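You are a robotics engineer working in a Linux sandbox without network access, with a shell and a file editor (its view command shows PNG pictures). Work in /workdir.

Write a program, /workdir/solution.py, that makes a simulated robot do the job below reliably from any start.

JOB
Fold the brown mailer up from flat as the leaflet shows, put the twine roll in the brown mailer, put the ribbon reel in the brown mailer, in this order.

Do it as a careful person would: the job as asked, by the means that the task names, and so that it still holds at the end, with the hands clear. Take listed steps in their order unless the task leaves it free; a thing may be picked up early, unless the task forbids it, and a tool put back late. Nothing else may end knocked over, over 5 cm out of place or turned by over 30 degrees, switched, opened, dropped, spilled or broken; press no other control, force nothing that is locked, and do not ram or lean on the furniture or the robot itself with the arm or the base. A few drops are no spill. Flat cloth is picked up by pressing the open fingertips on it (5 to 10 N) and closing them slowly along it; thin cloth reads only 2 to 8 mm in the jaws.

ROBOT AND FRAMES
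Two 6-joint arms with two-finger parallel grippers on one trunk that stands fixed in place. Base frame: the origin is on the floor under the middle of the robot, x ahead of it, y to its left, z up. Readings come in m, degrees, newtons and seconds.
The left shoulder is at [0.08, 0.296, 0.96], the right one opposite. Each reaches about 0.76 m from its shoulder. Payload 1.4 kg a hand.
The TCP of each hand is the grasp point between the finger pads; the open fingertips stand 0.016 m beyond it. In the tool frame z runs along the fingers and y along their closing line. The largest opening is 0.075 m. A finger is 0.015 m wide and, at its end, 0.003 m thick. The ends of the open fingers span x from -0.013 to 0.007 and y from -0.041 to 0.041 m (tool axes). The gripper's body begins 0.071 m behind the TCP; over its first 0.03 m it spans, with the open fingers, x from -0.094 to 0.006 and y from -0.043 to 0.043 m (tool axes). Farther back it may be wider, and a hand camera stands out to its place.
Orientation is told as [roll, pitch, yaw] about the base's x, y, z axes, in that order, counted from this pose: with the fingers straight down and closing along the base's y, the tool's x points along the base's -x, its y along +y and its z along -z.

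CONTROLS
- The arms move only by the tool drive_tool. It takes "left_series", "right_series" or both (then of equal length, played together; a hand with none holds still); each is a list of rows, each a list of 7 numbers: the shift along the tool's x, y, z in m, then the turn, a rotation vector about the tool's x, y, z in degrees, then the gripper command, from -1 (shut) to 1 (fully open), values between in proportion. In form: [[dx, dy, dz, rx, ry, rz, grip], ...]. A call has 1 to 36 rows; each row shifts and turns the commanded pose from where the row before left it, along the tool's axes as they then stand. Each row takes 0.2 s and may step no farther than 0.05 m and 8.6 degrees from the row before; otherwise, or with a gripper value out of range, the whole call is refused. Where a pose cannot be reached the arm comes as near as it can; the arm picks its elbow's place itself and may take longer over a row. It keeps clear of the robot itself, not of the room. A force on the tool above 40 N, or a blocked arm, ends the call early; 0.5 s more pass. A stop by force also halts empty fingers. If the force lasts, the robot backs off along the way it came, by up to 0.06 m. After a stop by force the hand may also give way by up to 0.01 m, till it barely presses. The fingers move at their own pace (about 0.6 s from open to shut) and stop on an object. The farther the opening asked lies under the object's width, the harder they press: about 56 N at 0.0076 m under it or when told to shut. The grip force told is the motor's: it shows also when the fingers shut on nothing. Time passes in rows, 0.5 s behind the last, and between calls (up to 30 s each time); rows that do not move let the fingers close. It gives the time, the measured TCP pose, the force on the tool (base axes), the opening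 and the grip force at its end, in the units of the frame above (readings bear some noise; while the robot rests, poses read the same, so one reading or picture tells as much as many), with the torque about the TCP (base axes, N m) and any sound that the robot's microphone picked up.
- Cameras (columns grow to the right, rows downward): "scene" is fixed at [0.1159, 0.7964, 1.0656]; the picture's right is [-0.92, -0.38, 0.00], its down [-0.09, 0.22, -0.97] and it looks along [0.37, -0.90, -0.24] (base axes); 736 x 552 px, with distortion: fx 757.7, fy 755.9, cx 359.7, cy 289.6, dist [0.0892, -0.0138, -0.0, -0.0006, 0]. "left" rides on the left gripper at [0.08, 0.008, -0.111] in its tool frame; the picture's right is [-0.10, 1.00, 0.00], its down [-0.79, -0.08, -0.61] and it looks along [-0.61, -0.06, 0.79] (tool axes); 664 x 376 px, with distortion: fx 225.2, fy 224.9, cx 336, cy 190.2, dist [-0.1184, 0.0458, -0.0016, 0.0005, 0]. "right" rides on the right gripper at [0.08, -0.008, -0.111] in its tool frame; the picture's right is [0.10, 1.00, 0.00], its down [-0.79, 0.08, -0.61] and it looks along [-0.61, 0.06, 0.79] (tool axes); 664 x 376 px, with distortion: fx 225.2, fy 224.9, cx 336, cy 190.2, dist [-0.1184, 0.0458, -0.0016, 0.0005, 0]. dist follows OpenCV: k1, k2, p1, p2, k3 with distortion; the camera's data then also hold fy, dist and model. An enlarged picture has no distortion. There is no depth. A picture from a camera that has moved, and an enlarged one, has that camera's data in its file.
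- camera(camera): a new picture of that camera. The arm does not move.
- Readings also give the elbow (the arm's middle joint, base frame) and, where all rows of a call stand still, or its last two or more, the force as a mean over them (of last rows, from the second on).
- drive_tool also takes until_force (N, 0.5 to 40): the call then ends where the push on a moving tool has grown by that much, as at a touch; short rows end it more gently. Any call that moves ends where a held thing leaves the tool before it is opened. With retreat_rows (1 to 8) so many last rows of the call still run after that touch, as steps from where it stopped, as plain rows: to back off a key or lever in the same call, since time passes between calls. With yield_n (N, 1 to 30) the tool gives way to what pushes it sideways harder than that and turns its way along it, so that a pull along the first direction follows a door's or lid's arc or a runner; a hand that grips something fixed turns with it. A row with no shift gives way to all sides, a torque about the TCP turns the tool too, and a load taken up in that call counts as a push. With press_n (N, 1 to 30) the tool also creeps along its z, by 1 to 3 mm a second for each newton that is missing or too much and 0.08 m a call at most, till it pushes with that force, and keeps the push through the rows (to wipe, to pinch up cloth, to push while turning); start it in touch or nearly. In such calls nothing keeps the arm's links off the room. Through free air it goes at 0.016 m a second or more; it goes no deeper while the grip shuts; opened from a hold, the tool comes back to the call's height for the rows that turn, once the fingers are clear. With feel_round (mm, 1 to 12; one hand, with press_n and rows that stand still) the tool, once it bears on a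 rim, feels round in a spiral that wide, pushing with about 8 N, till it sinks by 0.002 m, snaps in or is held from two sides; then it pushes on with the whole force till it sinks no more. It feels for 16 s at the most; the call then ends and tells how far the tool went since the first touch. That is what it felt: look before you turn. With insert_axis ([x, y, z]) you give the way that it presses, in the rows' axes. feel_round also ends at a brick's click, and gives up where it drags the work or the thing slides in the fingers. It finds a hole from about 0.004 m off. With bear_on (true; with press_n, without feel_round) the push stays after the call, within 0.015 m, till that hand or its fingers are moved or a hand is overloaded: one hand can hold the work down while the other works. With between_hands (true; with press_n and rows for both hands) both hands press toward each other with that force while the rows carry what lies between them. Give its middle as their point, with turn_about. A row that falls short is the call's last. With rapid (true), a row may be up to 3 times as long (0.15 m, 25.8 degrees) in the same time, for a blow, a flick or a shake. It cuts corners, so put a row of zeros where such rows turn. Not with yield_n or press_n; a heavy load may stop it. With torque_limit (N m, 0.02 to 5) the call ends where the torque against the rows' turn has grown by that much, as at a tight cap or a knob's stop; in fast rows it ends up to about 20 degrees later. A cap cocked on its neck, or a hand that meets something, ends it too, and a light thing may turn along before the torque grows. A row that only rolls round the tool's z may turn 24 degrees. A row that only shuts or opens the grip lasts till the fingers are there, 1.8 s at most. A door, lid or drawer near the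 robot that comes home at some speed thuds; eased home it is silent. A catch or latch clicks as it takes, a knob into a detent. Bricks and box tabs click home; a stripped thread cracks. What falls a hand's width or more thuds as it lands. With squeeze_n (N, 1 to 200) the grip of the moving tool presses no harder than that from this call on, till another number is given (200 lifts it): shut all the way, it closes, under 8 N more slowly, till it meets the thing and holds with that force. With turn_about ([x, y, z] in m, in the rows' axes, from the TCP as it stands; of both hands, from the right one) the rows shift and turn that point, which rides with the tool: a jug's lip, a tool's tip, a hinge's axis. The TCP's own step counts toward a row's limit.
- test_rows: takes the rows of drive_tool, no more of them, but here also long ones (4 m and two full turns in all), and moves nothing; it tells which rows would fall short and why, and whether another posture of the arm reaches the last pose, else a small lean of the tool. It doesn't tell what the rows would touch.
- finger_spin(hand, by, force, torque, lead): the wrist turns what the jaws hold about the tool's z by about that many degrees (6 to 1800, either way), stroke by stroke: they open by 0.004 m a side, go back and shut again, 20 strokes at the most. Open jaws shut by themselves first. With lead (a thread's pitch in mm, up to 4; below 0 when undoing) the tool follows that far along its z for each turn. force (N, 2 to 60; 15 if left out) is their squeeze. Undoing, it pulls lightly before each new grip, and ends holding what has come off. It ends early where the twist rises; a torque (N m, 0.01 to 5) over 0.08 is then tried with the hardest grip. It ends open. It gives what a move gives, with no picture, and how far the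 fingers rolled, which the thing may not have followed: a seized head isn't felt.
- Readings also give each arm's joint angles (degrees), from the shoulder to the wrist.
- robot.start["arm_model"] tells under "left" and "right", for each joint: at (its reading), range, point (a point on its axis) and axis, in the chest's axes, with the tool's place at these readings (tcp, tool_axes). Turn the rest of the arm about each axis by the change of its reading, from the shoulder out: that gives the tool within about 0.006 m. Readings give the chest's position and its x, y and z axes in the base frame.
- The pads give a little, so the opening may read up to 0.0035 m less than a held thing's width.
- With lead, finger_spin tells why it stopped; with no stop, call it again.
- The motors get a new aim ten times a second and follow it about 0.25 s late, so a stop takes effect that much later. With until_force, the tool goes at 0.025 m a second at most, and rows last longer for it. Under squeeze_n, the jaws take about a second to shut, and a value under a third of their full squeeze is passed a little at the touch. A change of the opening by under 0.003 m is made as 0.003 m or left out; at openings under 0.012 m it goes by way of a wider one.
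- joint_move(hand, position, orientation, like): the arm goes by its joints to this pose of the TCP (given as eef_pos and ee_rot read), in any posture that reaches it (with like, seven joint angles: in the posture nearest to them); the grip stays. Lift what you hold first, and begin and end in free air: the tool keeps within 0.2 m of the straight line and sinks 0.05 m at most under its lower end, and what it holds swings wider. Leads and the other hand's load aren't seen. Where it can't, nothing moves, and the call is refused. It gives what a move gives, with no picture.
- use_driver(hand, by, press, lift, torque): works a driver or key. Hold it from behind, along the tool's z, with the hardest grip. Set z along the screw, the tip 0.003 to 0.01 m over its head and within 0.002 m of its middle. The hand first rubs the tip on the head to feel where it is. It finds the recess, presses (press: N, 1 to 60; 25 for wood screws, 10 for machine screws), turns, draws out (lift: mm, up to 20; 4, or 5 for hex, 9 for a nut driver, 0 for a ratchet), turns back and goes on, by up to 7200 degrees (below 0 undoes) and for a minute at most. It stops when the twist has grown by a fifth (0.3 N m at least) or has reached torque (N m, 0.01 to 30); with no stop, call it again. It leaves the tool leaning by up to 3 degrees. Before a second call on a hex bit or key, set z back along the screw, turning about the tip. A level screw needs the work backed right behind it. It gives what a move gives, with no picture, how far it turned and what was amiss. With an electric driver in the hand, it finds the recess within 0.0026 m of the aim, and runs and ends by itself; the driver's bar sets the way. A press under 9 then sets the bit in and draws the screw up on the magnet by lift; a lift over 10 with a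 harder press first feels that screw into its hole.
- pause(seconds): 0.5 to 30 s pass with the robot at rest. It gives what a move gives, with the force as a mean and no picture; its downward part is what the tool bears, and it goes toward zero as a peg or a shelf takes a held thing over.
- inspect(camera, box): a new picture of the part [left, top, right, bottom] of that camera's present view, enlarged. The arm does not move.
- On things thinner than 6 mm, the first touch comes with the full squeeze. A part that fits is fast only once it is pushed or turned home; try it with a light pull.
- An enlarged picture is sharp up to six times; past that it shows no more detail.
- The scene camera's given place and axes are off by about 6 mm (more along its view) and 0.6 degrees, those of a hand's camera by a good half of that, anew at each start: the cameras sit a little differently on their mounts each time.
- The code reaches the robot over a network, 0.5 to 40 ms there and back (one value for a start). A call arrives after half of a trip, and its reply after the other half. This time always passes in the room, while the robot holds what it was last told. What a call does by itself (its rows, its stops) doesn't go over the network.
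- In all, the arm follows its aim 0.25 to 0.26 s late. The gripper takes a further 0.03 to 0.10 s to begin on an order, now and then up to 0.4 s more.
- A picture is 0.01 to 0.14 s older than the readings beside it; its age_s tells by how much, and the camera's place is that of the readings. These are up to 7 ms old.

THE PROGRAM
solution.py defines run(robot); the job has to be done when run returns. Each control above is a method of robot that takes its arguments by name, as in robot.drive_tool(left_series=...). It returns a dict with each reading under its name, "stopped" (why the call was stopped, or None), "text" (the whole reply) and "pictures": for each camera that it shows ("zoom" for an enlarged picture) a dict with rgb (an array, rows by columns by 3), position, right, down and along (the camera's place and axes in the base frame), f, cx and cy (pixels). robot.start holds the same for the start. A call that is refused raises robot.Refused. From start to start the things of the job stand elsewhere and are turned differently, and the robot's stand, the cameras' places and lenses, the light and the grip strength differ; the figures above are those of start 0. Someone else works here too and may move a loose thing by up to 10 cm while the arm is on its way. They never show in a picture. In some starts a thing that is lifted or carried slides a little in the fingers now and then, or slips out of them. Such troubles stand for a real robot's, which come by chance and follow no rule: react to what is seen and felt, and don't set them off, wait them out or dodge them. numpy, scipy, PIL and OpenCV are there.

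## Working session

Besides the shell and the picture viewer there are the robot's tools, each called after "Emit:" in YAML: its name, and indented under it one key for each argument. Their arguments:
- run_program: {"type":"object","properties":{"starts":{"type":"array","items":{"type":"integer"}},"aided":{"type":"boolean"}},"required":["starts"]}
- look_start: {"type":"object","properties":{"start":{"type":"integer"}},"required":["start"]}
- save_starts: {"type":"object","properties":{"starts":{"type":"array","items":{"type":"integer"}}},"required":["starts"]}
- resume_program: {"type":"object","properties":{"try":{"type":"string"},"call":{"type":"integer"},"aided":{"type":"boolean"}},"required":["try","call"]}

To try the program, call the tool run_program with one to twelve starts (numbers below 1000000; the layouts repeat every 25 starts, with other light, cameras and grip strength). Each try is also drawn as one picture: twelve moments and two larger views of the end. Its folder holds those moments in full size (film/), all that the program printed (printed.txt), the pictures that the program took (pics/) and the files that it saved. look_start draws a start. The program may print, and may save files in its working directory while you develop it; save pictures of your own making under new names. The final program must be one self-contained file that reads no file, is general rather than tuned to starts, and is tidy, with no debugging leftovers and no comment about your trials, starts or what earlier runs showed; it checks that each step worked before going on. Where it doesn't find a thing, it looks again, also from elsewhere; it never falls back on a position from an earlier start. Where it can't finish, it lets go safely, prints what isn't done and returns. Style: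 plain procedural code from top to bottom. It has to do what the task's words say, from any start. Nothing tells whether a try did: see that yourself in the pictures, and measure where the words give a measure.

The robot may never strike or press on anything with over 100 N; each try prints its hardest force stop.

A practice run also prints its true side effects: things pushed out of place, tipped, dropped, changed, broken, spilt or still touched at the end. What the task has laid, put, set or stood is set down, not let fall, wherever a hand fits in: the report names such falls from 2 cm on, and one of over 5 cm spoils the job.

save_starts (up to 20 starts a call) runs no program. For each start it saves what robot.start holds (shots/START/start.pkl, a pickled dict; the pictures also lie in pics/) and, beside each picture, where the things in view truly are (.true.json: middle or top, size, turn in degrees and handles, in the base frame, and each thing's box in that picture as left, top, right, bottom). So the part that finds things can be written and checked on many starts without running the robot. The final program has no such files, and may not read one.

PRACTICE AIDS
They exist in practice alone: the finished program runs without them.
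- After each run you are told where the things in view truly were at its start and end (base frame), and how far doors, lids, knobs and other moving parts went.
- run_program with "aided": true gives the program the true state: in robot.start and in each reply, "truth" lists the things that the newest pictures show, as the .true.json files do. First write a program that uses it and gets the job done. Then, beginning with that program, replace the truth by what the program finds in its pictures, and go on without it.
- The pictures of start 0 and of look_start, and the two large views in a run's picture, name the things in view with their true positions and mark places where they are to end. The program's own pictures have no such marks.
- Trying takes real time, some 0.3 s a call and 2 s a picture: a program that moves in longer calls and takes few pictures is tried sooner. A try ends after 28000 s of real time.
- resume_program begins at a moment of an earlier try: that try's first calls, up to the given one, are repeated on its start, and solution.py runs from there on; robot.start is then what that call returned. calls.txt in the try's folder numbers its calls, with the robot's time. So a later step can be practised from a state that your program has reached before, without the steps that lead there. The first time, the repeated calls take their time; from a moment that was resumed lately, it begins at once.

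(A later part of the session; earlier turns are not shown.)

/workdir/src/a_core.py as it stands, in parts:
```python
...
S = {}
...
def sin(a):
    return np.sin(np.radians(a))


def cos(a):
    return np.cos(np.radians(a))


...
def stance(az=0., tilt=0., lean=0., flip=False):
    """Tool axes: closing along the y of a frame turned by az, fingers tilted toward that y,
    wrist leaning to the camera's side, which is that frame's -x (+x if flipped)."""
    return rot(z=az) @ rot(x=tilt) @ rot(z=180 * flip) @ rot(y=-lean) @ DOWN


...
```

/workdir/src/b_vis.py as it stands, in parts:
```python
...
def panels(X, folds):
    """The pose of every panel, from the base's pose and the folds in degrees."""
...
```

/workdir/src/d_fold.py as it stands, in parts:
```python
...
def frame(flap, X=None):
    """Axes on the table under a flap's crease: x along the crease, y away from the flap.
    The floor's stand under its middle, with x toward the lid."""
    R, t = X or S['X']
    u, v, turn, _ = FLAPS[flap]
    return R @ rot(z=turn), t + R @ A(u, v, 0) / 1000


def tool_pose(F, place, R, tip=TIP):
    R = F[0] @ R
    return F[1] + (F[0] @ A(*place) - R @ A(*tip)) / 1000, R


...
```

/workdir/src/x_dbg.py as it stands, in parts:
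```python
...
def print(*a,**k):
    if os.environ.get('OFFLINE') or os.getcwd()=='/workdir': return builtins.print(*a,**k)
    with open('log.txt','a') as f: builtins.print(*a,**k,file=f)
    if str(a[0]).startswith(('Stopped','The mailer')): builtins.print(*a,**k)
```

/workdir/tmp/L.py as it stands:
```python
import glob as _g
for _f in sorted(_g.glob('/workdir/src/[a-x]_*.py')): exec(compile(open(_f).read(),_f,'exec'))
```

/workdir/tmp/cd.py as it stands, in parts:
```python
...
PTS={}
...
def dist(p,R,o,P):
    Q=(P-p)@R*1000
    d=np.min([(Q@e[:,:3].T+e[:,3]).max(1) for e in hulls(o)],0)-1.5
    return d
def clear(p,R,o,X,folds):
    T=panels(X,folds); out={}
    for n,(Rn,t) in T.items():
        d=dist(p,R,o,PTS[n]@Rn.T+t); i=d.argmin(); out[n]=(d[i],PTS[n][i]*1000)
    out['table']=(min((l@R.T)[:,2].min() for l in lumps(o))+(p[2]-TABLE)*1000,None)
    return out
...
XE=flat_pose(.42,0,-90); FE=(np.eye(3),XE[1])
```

```bash
cd /workdir && for r in 049 050; do echo == $r; cat runs/${r}_start9/printed.txt | sed 's/ t0//; s/|  |/|/; s/  */ /g' | cut -c1-110 | grep -v "roll\|deep\|radial" | head -60; done; grep -h "over \|raised" runs/054_start{2,3,4,11}/log.txt | cut -c1-100
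```

```text
== 049
 upright | B93 | M[-5,1,-1] y-1 r:[60,-75,31] f[5,-2,-1]
straight | B78 | M[-5,0,-1] y-1 r:[90,-166,71] f[2,0,-2]
 upright | F93 | M[-5,1,-1] y-1 r:[-60,-74,36] f[-6,-3,3]
straight | F82 lid-3 | r:[-92,-164,68] f[-2,1,-3]
== MARK straight call 327 t 555.3
 seen right [417.49 -5.86] -89.7 vs truth [-3.17 -4.01 -2.01] 0.1 178 0.76
 (-101, 2.5) w36 | M[-4,3,-1] y-0 r:[1,-102,4] f[0,0,1]
 (-96, 24) w36 | ro6 rt2 ri20 | r:[0,-97,23] f[1,0,-3]
 (-76, 32) w30 | ro10 rt5 ri25 | r:[0,-79,30] f[1,-2,0]
 clamped w2.5 r51.2 | ro30 rt8 ri3 | r:[3,-44,27] f[-1,-1,1]
 waited | 
== MARK curled call 350 t 585.9
 (-52, 3) w75 | r:[-2,-49,6] f[-3,-2,3]
 (-46, 15) w75 | ro21 | r:[-1,-44,15] f[0,-1,-4]
 (-36, 28) w75 | ro34 | r:[0,-37,26] f[1,0,-7]
 (-22, 37) w75 | B77 rbe79 ro57 | r:[0,-24,37] f[1,-3,3]
 (39, 58) w75 x-0.0 | B75 rfe89 rbe88 ro86 | r:[0,-2,40] f[1,-4,-4]
 (38, 56) w52 x-0.1 | ro89 rt50 | r:[-1,-2,40] f[-2,-1,-4]
 (37, 38) w46 x-0.2 | rt62 ri23 | M[-4,4,-1] y-0 r:[-2,-2,36] f[5,-2,-2]
 (36, 19) w33 x-0.3 | rbe94 rt68 ri46 | r:[-1,-1,38] f[-4,-3,1]
 (36, 0) w25 x-0.6 | rt63 ri73 | r:[0,0,42] f[-4,-3,4]
 (30, 0) w20 x-0.9 | rfe90 ro90 rt60 ri87 | r:[0,0,40] f[-3,-2,9]
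 down 3 {'squeeze_n': 12} 16.9 g8.1 | rbe92 rt56 ri98 | r:[6,7,42] f[-2,-1,8]
 down 8 {} 15.3 g8.5 | rbe91 rt55 ri104 | r:[4,7,40] f[-2,0,12]
== MARK squeezed call 364 t 605.2
 down 15 {'squeeze_n': 20} 13.2 g15.9 | B77 ri110 | r:[3,7,37] f[-1,1,17]
 down 22 {} 11.1 g17.5 | rt57 ri114 | r:[-1,6,33] f[-1,-1,22]
 down 0 {} 8.5 g20.0 | B79 rt59 ri120 | r:[6,3,37] f[1,0,2]
 open | rbe89 ro88 ri95 | r:[6,4,37] f[0,1,2]
 up | rfe83 rbe77 ro52 rt49 ri66 | r:[2,3,88] f[-4,-3,-2]
 seen right [421.71 -4.87] -89.8 vs truth [ 0.05 -3. -0.69] 0.0 224 0.98
 seen scene [421.89 -1.83] -89.6 vs truth [ 0.24 0.05 -0.1 ] 0.2 241 1.01
== MARK side call 378 t 619.8
== 050
 upright | B93 | M[-5,0,-1] y-2 r:[59,-75,31] f[3,0,-1]
straight | B78 | r:[90,-165,70] f[10,-3,-2]
 upright | F93 | M[-5,1,-1] y-1 r:[-61,-74,36] f[-4,-2,2]
straight | F82 lid-3 | r:[-93,-164,68] f[-1,2,-4]
hold | F86 rfe69 | r:[-10,-54,1] f[1,0,18]
 seen left [419.33 -2.19] -90.3 vs truth [-1.32 -0.35 -1.39] -0.5 151 0.76
 start | l:[90,120,25] f[-2,2,3]
 ear 0 | B84 lbe21 | l:[59,123,25] f[3,0,-2]
 ear 30 | B86 lbe44 | l:[40,116,24] f[3,1,-2]
 ear 60 | lbe72 | l:[25,103,22] f[-1,1,-1]
 ear 90 | B78 lbe100 | l:[17,83,23] f[1,0,0]
 ear 110 | B75 lbe116 | l:[20,70,28] f[0,1,1]
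 ear 125 | B72 lbe127 | l:[28,62,29] f[-4,2,1]
 held | l:[28,62,29] f[0,2,1]
ear done | lbe76 | l:[30,164,51] f[2,-1,-5]
 start | l:[-88,119,25] f[1,3,4]
 ear 0 | lfe13 | l:[-54,119,25] f[-3,0,0]
 ear 30 | lfe35 | l:[-37,114,26] f[-3,0,1]
 ear 60 | lfe61 | l:[-23,104,24] f[-3,2,1]
 ear 90 | lfe93 | l:[-20,86,24] f[1,2,-2]
 ear 110 | lfe123 | l:[-19,72,25] f[5,2,0]
 ear 125 | lfe144 | l:[-23,62,26] f[5,0,-3]
 held | l:[-24,62,25] f[2,1,1]
ear done | lfe86 | l:[-32,164,51] f[0,-2,-5]
 seen left [420.24 -1.03] -90.2 vs truth [-0.41 0.82 -0.68] 0.6 262 1.02
== MARK ears4 call 373 t 645.8
 on ears | F82 tuck23 | l:[6,90,49] f[-1,1,1]
 ears 0.33 w38 | l:[5,88,47] f[-1,2,2]
 ears 0.66 w32 | F81 B74 lfe88 lbe80 | l:[3,85,46] f[-4,3,2]
 ears 1 w28 | F78 B77 lfe96 lbe90 | l:[1,78,46] f[0,0,4]
hold ears | l:[-1,78,43] f[-5,3,19]
 seen right [416.89 -4.12] -90.0 vs truth [-3.76 -2.27 -1.59] 0.8 167 0.85
 (-101, 2.5) w36 | M[-2,4,-1] y-1 r:[-9,-101,2] f[0,-2,2]
 (-96, 24) w36 | ro5 rt3 ri21 | r:[-9,-97,23] f[2,-1,-2]
 (-76, 32) w32 | ro10 rt6 ri26 | M[-2,4,0] y0 r:[-8,-79,29] f[3,-2,-3]
 clamped w2.7 r51.0 | lfe93 lbe87 lo3 ro33 ri0 | M[-2,5,2] y0 t2 r:[1,-42,31] f[-5,-1,5]
 waited | 
== MARK curled call 408 t 695.0
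 (-52, 3) w75 | r:[-11,-49,5] f[-1,-2,4]
 (-46, 15) w75 | lfe90 lbe84 ro24 | M[-2,5,0] y0 t1 r:[-8,-43,19] f[5,0,-6]
 (-36, 28) w75 | lo3 ro34 | M[-2,5,3] y0 t3 r:[-7,-33,32] f[3,-2,-4]
 (-22, 37) w75 | lfe84 lbe78 lo8 ro28 | M[-3,5,12] y0 t8 r:[-8,-21,41] f[0,-3,0]
 (39, 58) w75 x[0.6 0.6] | F82 lfe80 lbe73 | r:[-10,-9,33] f[-1,-4,1]
 (38, 56) w52 x[0.86 0.82] | F86 lfe68 lbe61 lo10 ro23 | M[-3,5,15] y0 t10 r:[-10,-4,36] f[0,-2,-6]
 (37, 38) w49 x[1.24 0.96] | B77 lfe63 lo13 ro29 rt48 ri24 | M[-1,4,18] y0 t12 r:[-12,-5,36] f[0,-5,0]
 (36, 19) w48 x[1.82 1.14] | F88 lo11 rfe84 ro50 rt40 ri30 | M[-1,4,16] y0 t11 r:[-14,-7,34] f[-3,-4,1]
 (34, 0) w48 x[2.42 1.26] | B74 lo10 rfe87 rbe82 ro69 ri33 | M[0,3,14] y-1 t10 r:[-14,-9,33] f[-6,-8,2]
 (24, 0) w48 x[3.02 1.57] | F90 lfe61 lbe58 lo6 rbe84 ro75 rt36 | M[1,3,8] y-1 t6 r:[-15,-7,21] f[1,-1,2]
 (14, 0) w48 x[3.34 1.93] | F92 B73 lbe55 lo2 rfe89 rbe86 ro82 rt29 ri37 | M[1,3,2] y-1 t2 r:[-15,-5,11] f[1,-
 (14, 0) w47 x[3.78 2.53] | M[1,3,1] y-1 t1 r:[-16,-6,9] f[-5,-5,0]
 down 4 {'squeeze_n': 12} 47.0 g10.5 | rbe83 ro73 rt46 ri30 | M[2,2,1] y-1 t1 r:[-12,4,9] f[2,2,1]
== MARK squeezed call 423 t 716.6
 down 10 {'squeeze_n': 20} 46.3 g17.0 | rt44 ri33 | M[2,2,-1] y-1 r:[-15,3,5] f[0,1,4]
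 down 18 {} 46.2 g16.7 | r:[-18,3,3] f[1,3,12]
 down 0 {} 43.5 g18.6 | r:[-12,-1,11] f[-3,-2,0]
 open | lo0 ro70 rt50 ri18 | r:[-12,-3,15] f[-2,-4,1]
 up | F85 B71 lfe64 lbe60 lo17 rfe85 rbe77 ro61 rt37 ri9 | M[2,-1,25] y-3 t17 r:[-16,1,81] f[0,-1,-3]
 seen right [415.96 -4.34] -92.3 vs truth [0.4 0.34 0.04] 0.5 13 0.07
 seen scene [417.66 -3.43] -92.6 vs truth [ 2.1 1.25 -0.02] 0.2 35 0.15
== MARK side call 435 t 728.5
  over | F136 lfe-3 rfe-3 |   r:[-20,29,27] f[-6,-6,7]
raised | F82 lfe-1 rfe-1 |   r:[-25,-69,58] f[-1,1,-2]
  over | B127 lid-9 |   l:[1,31,35] f[5,-8,10]
raised | B73 lid-1 | M[3,-3,-1] y1 t0  l:[-2,-67,58] f[0,1,-2]
  over | F136 lfe-3 rfe-3 |   l:[22,27,26] f[-5,-4,4]
raised | F82 lfe-1 rfe-1 |   l:[21,-70,57] f[0,0,-2]
  over | B128 lid-11 |   r:[-1,33,40] f[1,-6,8]
raised | B74 lid-0 | M[-1,-4,-1] y-1 t0  r:[-2,-68,57] f[1,1,-6]
  over | F136 lfe-2 rfe-2 |   r:[-24,30,29] f[3,-3,5]
raised | F82 | M[4,1,-1] y0 t0  r:[-22,-70,56] f[3,1,0]
  over | B127 lid-12 |   l:[1,34,38] f[-1,-5,10]
raised | B74 lid-0 tuck20 | M[5,-4,-1] y0 t0  l:[0,-70,57] f[6,2,0]
  over | F135 lfe-2 rfe-2 |   l:[23,30,29] f[2,-6,2]
raised | F81 |   l:[22,-71,55] f[-1,0,-3]
  over | B128 lid-14 tuck16 |   r:[1,32,41] f[4,-5,6]
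raised | B74 lid-3 |   r:[0,-70,58] f[3,1,-5]
```

```bash
cd /workdir && grep -h -B2 -A2 "pulled" runs/054_start*/log.txt | cut -c1-130; grep -h "^edges" runs/054_start*/log.txt; cat tmp/fake.py; grep -h "MARK ajar" runs/054_start*/log.txt; for s in 2 3 4 11 17 21 22 24 12; do echo -n "$s: "; grep "MARK ajar" runs/054_start$s/log.txt; done
```

```text
sight ribbon reel 1.0 [ 636.1  -181.65] true[640, -180, 10] tilt0
  SEE1 left [510, 139] 55 d[1,-1,0] y-0.0 191 1.03 
pulled |  | M[-119,-8,-1] y-5 t0  l:[5,0,8] f[0,4,5]
  SEE2 left [449, 34] 50 d[-3,-2,1] y-0.1 183 1.02 
ajar front (np.float64(10.016870458243256), 'right', (-30, 12, 0))
--
ajar front (-104.45, 'left', (-30, 0, 0))
  SEE1 right [526, -147] 113 d[-1,-1,0] y0.1 185 1.0 
pulled |  | M[116,19,-1] y5 t0  r:[4,-1,7] f[0,-3,5]
  SEE2 right [463, -46] 119 d[2,-1,1] y0.6 198 1.01 
ajar front (np.float64(8.836804683740473), 'left', (60, 12, 1))
edges [ 0.3   0.74 -0.35  0.47] [0.49 0.16 0.74] 172 [ 0.45 -0.02  0.74] [0.45 0.02 0.74]
edges [ 0.2   0.62 -0.4   0.35] [ 0.36 -0.08  0.74] -108 [ 0.39 -0.02  0.74] [ 0.39 -0.02  0.74]
edges [ 0.31  0.74 -0.34  0.47] [0.51 0.14 0.74] 55 [0.46 0.02 0.74] [0.46 0.02 0.74]
edges [ 0.26  0.7  -0.28  0.49] [0.49 0.07 0.74] -5 [0.41 0.02 0.74] [0.41 0.02 0.74]
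edges [ 0.25  0.7  -0.31  0.45] [0.38 0.11 0.74] 49 [0.4  0.02 0.74] [0.4  0.02 0.74]
edges [ 0.21  0.68 -0.46  0.29] [ 0.47 -0.11  0.74] -20 [ 0.39 -0.09  0.74] [ 0.39 -0.02  0.74]
edges [ 0.26  0.64 -0.41  0.34] [ 0.52 -0.15  0.74] 113 [ 0.41 -0.02  0.74] [ 0.41 -0.02  0.74]
edges [ 0.26  0.68 -0.41  0.34] [ 0.38 -0.06  0.74] -94 [ 0.41 -0.02  0.74] [ 0.41 -0.02  0.74]
edges [ 0.2   0.66 -0.31  0.44] [0.4  0.1  0.74] -170 [ 0.39 -0.02  0.74] [0.39 0.02 0.74]
edges [ 0.3   0.71 -0.41  0.35] [ 0.48 -0.02  0.74] -95 [ 0.45 -0.02  0.74] [ 0.45 -0.02  0.74]
edges [ 0.35  0.74 -0.34  0.42] [0.48 0.05 0.74] -79 [0.46 0.02 0.74] [0.46 0.02 0.74]
edges [ 0.24  0.63 -0.32  0.44] [0.4  0.02 0.74] -10 [0.39 0.02 0.74] [0.39 0.02 0.74]
import os,sys; os.environ['OFFLINE']='1'
exec(open('tmp/L.py').read())
import glob,json,time,io,contextlib
class Refused(Exception): pass
class Kin:
    Refused=Refused
    def __init__(s,start):
        s.start=start; s.r={k:v for k,v in start.items() if k!='pictures'}; s.r.update(text='',stopped=None); s.cmd={}; s.t=0; s.bad=[]; s.calls=0
    def upd(s,h,p,R):
        s.cmd[h]=p,R; q,m=inverse(h,p,R)
        if m<0: s.bad.append((h,round(m),np.round(q).tolist(),np.round(p,2).tolist(),[f.function for f in __import__('inspect').stack()[2:9] if f.function not in ('f','drive','go','drive_tool','<lambda>')][:3]))
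        s.r[h+'_eef_pos']=p; s.r[h+'_ee_rot']=Rotation.from_matrix(R@DOWN).as_euler('xyz',degrees=True); s.r[h+'_joint angles']=np.insert(q,2,0)
    def out(s): s.r['time_s']=s.t; s.calls+=1; return dict(s.r)
    def drive_tool(s,**kw):
        for h in HANDS:
            rows=kw.get(h+'_series')
            if not rows: continue
            assert len(rows)<=36
            p,R=s.cmd.get(h) or reading(h)
            for r in rows:
                assert np.linalg.norm(r[:3])<=.05 and np.linalg.norm(r[3:6])<=8.6 and -1<=r[6]<=1,r
                p=p+R@r[:3]; R=R@rot(*r[3:6])
            s.upd(h,p,R); w=(r[6]+1)*37.5; fn=[f.function for f in __import__('inspect').stack()]
            if w<1: w=60 if 'crack' in fn else 9 if 'close_side' in fn else 50 if {'put_in','set_aside'}&set(fn) else 2.7
            s.r[h+'_width']=w/1000; s.t+=.2*len(rows)+.5
        return s.out()
    def joint_move(s,hand,position,orientation):
        s.upd(hand,A(*position),Rotation.from_euler('xyz',orientation,degrees=True).as_matrix()@DOWN); s.t+=2; return s.out()
    def pause(s,seconds): s.t+=seconds; return s.out()
def load(f):
    pic,X,folds,D=pickle.load(open(f,'rb')); S.update(D); read_colours(pic); pic['robot']=robot_mask(pic); return prepare(pic)
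real_survey=survey; real_prepare=prepare
def one(n,verbose=False):
    global calibrate,overview_,find_thing,survey,observe,look,prepare,spot,keep,mark,rep,tX,titem
    st,T=shot(n); m=T['brown mailer']; items={k:A(*T[k]['centre'][:2]) for k in THINGS if k in T}
    prepare=real_prepare
    if os.path.exists(f'runs/053_start{n}/items.pkl'):
        S['at']=items; real_survey([load(f'runs/053_start{n}/v{k:03d}.pkl') for k in (2,3,4,5)]); edges,leaf=S['edges'],S['leaflet']
    else:
        c=(items['twine roll'][1]+items['ribbon reel'][1])/2; b=max(.66,max(p[:,0].max() for p in footprint(flat_pose(*m['centre'][:2],m['yaw']),{}))+.02,items['twine roll'][0]+.06,items['ribbon reel'][0]+.06)
        edges=(b-.42,b,c-.375,c+.375); leaf=(GRID[...,0]>b)&(abs(GRID[...,1]-c)<.22)
    def calibrate(): S['X']=flat_pose(*m['centre'][:2],m['yaw']); return True
    def find_thing(name,pics=()): S['at'].setdefault(name,items[name]); return True
    def survey(pics): S['edges'],S['leaflet']=edges,leaf
    def observe(h,*g): K.t+=1; return 0
    look=lambda h:None; prepare=lambda p:p; spot=lambda pic,name,near:(1,near); keep=lambda p:None; rep=lambda *a:None; tX=lambda:None; titem=lambda n:''
    marks=[]; mark=lambda name:marks.append((name,round(K.t)))
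    K=Kin(st); buf=io.StringIO(); t0=time.process_time()
    with contextlib.redirect_stdout(buf): run(K)
    L=buf.getvalue().split('\n')
    print(f'#{n}',m['centre'][:2],m['yaw'],np.round(edges,2),'t',round(K.t),'calls',K.calls,'cpu',round(time.process_time()-t0),L[-2][:70] if 'Stopped' in L[-2] else '')
    for l in L:
        if l.startswith(('aside','grasp','ajar front','ajar tuck')) and verbose: print('    ',l)
    if verbose: print(marks)
    seen=set()
    for b in K.bad:
        key=(b[0],tuple(b[4]))
        if key not in seen: seen.add(key); print('   BAD',*b)
for n in eval(sys.argv[1]): one(n,len(sys.argv)>2)
== MARK ajar call 364 t 561.1
== MARK ajar call 380 t 612.6
== MARK ajar call 366 t 577.9
== MARK ajar call 425 t 633.5
== MARK ajar call 481 t 734.9
== MARK ajar call 372 t 580.9
== MARK ajar call 390 t 588.5
== MARK ajar call 428 t 649.5
== MARK ajar call 381 t 604.3
2: == MARK ajar call 425 t 633.5
3: == MARK ajar call 428 t 649.5
4: == MARK ajar call 381 t 604.3
11: == MARK ajar call 364 t 561.1
17: == MARK ajar call 366 t 577.9
21: == MARK ajar call 481 t 734.9
22: == MARK ajar call 372 t 580.9
24: == MARK ajar call 390 t 588.5
12: == MARK ajar call 380 t 612.6
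```

```bash
cd /workdir && cat > tmp/t60.py <<'E'
exec(open('tmp/cd.py').read())
S['X']=XE; F=frame('floor')
def earangle(h,ear,tip,R,W):
    p,Rw=tool_pose(F,tip,R); n=f'{h} {ear} ear'
    folds={'front':76,'back':70,'lid':-4,'tuck':20,ear:W}
    best=None
    for a in range(179,40,-1):
        T=panels(XE,{**folds,n:a}); Rn,t=T[n]; d=dist(p,Rw,0,PTS[n]@Rn.T+t)
        if d.min()<0: best=(a+1,PTS[n][d.argmin()]*1000); break
    c=clear(p,Rw,0,XE,{**folds,n:best[0] if best else 90})
    return best,{k:round(v[0]) for k,v in c.items() if v[0]<6 and k!=n}
Rb,Rf=stance(0,55,35),stance(0,48,12)
print('validate')
for ear,tip,W,true in (('back',(28+1,-62+2,31),69,126),('back',(30-1,-60+3,28),68,132),('back',(30+2,-58+4,30),67,140),('back',(31-2,-57+3,30),84,135),('back',(29-4,-60+2,30),90,143),('front',(-26-2,-63+2,24),75,136),('front',(-29+1,-61+2,24),79,143),('front',(-29-6,-60+3,23),72,160),('front',(-31-4,-59+2,23),86,161)):
    print(ear,tip,W,true,earangle('right',ear,tip,Rb if ear=='back' else Rf,W))
print('plan')
for ear,end,Rs,Ws in (('back',1,[(55,35),(55,42),(48,42)],(68,75)),('front',-1,[(48,12)],(72,80))):
  for tl in Rs:
    for a in (132,140,148,156):
        for z in (24,28):
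            tip=(end*(54-36*sin(a)),-(85+36*cos(a)),z)
            print(ear,tl,a,z,np.round(tip),*[(lambda r:(r[0][0] if r[0] else None,r[1]))(earangle('right',ear,tip,stance(0,*tl),W)) for W in Ws])
E
python3 tmp/t60.py
```

```text
validate
back (29, -60, 31) 69 126 ((132, array([125. ,  74.4,   1.5])), {})
back (29, -57, 28) 68 132 ((136, array([129. ,  70.4,   1.5])), {})
back (32, -54, 30) 67 140 ((141, array([125. ,  74.4,   1.5])), {})
back (29, -54, 30) 84 135 ((148, array([121. ,  82.4,   1.5])), {'right wing': -1})
back (25, -58, 30) 90 143 ((142, array([117. ,  86.4,   1.5])), {'right wing': 0})
front (-28, -61, 24) 75 136 ((141, array([121. , -70.2,   1.5])), {})
front (-28, -59, 24) 79 143 ((144, array([121. , -70.2,   1.5])), {})
front (-35, -57, 23) 72 160 ((153, array([121. , -70.2,   1.5])), {})
front (-35, -57, 23) 86 161 ((161, array([ 100.12, -101.01,    1.5 ])), {'front': 2})
plan
back (55, 35) 132 24 [ 27. -61.  24.] (132, {}) (134, {})
back (55, 35) 132 28 [ 27. -61.  28.] (130, {}) (133, {})
back (55, 35) 140 24 [ 31. -57.  24.] (140, {}) (142, {})
back (55, 35) 140 28 [ 31. -57.  28.] (137, {}) (140, {})
back (55, 35) 148 24 [ 35. -54.  24.] (147, {}) (151, {'right wing': 5})
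back (55, 35) 148 28 [ 35. -54.  28.] (145, {}) (150, {'right wing': 5})
back (55, 35) 156 24 [ 39. -52.  24.] (155, {}) (158, {'right wing': 1})
back (55, 35) 156 28 [ 39. -52.  28.] (152, {}) (157, {'right wing': 1})
back (55, 42) 132 24 [ 27. -61.  24.] (132, {}) (133, {})
back (55, 42) 132 28 [ 27. -61.  28.] (131, {}) (132, {})
back (55, 42) 140 24 [ 31. -57.  24.] (139, {}) (141, {})
back (55, 42) 140 28 [ 31. -57.  28.] (137, {}) (140, {})
back (55, 42) 148 24 [ 35. -54.  24.] (146, {}) (150, {})
back (55, 42) 148 28 [ 35. -54.  28.] (144, {}) (148, {})
back (55, 42) 156 24 [ 39. -52.  24.] (154, {}) (157, {})
back (55, 42) 156 28 [ 39. -52.  28.] (151, {}) (156, {})
back (48, 42) 132 24 [ 27. -61.  24.] (132, {}) (134, {})
back (48, 42) 132 28 [ 27. -61.  28.] (131, {}) (133, {})
back (48, 42) 140 24 [ 31. -57.  24.] (139, {}) (142, {})
back (48, 42) 140 28 [ 31. -57.  28.] (137, {}) (141, {})
back (48, 42) 148 24 [ 35. -54.  24.] (146, {}) (150, {})
back (48, 42) 148 28 [ 35. -54.  28.] (145, {}) (149, {})
back (48, 42) 156 24 [ 39. -52.  24.] (154, {}) (157, {})
back (48, 42) 156 28 [ 39. -52.  28.] (151, {}) (156, {})
front (48, 12) 132 24 [-27. -61.  24.] (139, {}) (140, {})
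front (48, 12) 132 28 [-27. -61.  28.] (136, {}) (141, {})
front (48, 12) 140 24 [-31. -57.  24.] (145, {}) (150, {})
front (48, 12) 140 28 [-31. -57.  28.] (144, {}) (149, {})
front (48, 12) 148 24 [-35. -54.  24.] (153, {}) (157, {})
front (48, 12) 148 28 [-35. -54.  28.] (152, {}) (156, {})
front (48, 12) 156 24 [-39. -52.  24.] (161, {}) (165, {'front': 2})
front (48, 12) 156 28 [-39. -52.  28.] (159, {}) (164, {'front': 2})
```

```bash
cd /workdir && sed -n '/SEE31/,/SEE33/p' runs/054_start2/log.txt | cut -c1-150; grep -n "limit" runs/054_start2/calls.txt | head; sed -n '470,485p' runs/054_start2/calls.txt | cut -c1-200; grep -c "passed its limit" runs/054_start*/log.txt; tail -12 runs/054_start2/printed.txt | cut -c1-250
```

```text
  SEE31 right [384, -30] -97 d[2,-1,1] y0.8 249 0.95 F97/84 tuck28 B67 lid-6 ri15 li14
CUT stopped in row 4 (right hand): the force on the tool passed its limit  []
  (-101, 2.5) w36 [-111.    5.] | lfe75 lo0 | M[-4,0,0] y-1 t0 
  (-96, 24) w36 [-97.  24.] | ro3 rt3 ri19 |  
  (-76, 32) w30 [-78.  29.] | rt9 ri28 | M[-4,0,0] y-1 t1 
  deep w24.9 r61.7 x0.0 | rt11 | M[-5,0,1] y-1 t1 
  deep w15.1 r57.7 x-4.0 | lo2 | M[-5,0,2] y-1 t2 
  deep w15.1 r55.3 x-6.9 |  | M[-5,0,2] y-1 t1 
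  clamped w2.8 r53.4 | rt15 ri25 | M[-5,0,2] y-1 t2  r:[1,-52,15] f[0,-6,-1]
  rolled w2.8 | lo0 ro-0 rt84 | M[-5,0,-1] y-1 t0  r:[2,-50,7] f[-2,-3,5]
top | rt47 ri16 | M[-5,0,0] y-1 t0  r:[3,-70,80] f[0,1,-2]
  SEE32 right [383, -27] -98 d[2,-1,-1] y-0.1 248 0.96 F102/85 tuck23 B67 lid-3 ri13/16 li14 ro2 rt50/47
CUT stopped in row 4 (right hand): the force on the tool passed its limit  []
  (-52, 3) w75 [-66.   5.] |  | M[-4,0,0] y-1 t0 
  (-46, 15) w75 [-54.  11.] | rt54 |  
  (-36, 28) w75 [-51.  16.] | ro3 rt75 |  
  (-22, 37) w75 [-34.  30.] | rt106 ri25 | M[-4,1,0] y-1 t0 
  (-2, 39) w75 [ 1. 41.] | rt120 ri29 | M[-4,1,-1] y-1 t0 
  (-2, 38) w52 [ 6. 47.] | ro-0 rt106 ri25 |  
  (-2, 37) w45 [ 3. 39.] | rt96 ri23 |  
  (-2, 36) w35 [-12.  27.] | rt60 ri16 |  
  (-2, 34) w28 [-11.  28.] |  |  
  (-2, 24) w26 [-6. 16.] |  |  
  (-2, 14) w26 [-4.  7.] |  |  
  (-2, 14) w18 [0. 7.] |  |  
  down 4 w0.0 |  |   r:[-13,0,7] f[-2,0,0]
  down 10 w0.0 |  |   r:[-14,1,7] f[1,-1,7]
  down 18 w0.0 |  |   r:[-16,0,5] f[0,-1,11]
closed False |  |  
  SEE33 right [383, -24] -98 d[1,-1,-1] y0.3 241 0.95 F109/85 tuck21 B65 lid-2 ri20/16 li14 ro2 rt54/60
470 726.3 s drive_tool
471 728.4 s drive_tool
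472 730.1 s drive_tool
473 731.0 s drive_tool
474 733.4 s drive_tool
475 734.1 s drive_tool
476 735.1 s pause
477 735.1 s camera
478 736.0 s drive_tool
479 737.0 s pause
480 737.0 s camera
481 740.2 s drive_tool
482 741.0 s drive_tool
483 742.5 s drive_tool
484 746.3 s drive_tool
485 747.6 s drive_tool
runs/054_start0/log.txt:0
runs/054_start11/log.txt:1
runs/054_start12/log.txt:0
runs/054_start17/log.txt:0
runs/054_start19/log.txt:0
runs/054_start2/log.txt:5
runs/054_start21/log.txt:0
runs/054_start22/log.txt:0
runs/054_start24/log.txt:0
runs/054_start3/log.txt:0
runs/054_start4/log.txt:0
runs/054_start9/log.txt:0
Stopped, because the tab of the right wall is not in its slot. Not done: fold the mailer, put the twine roll in the mailer, put the ribbon reel in the mailer.
```

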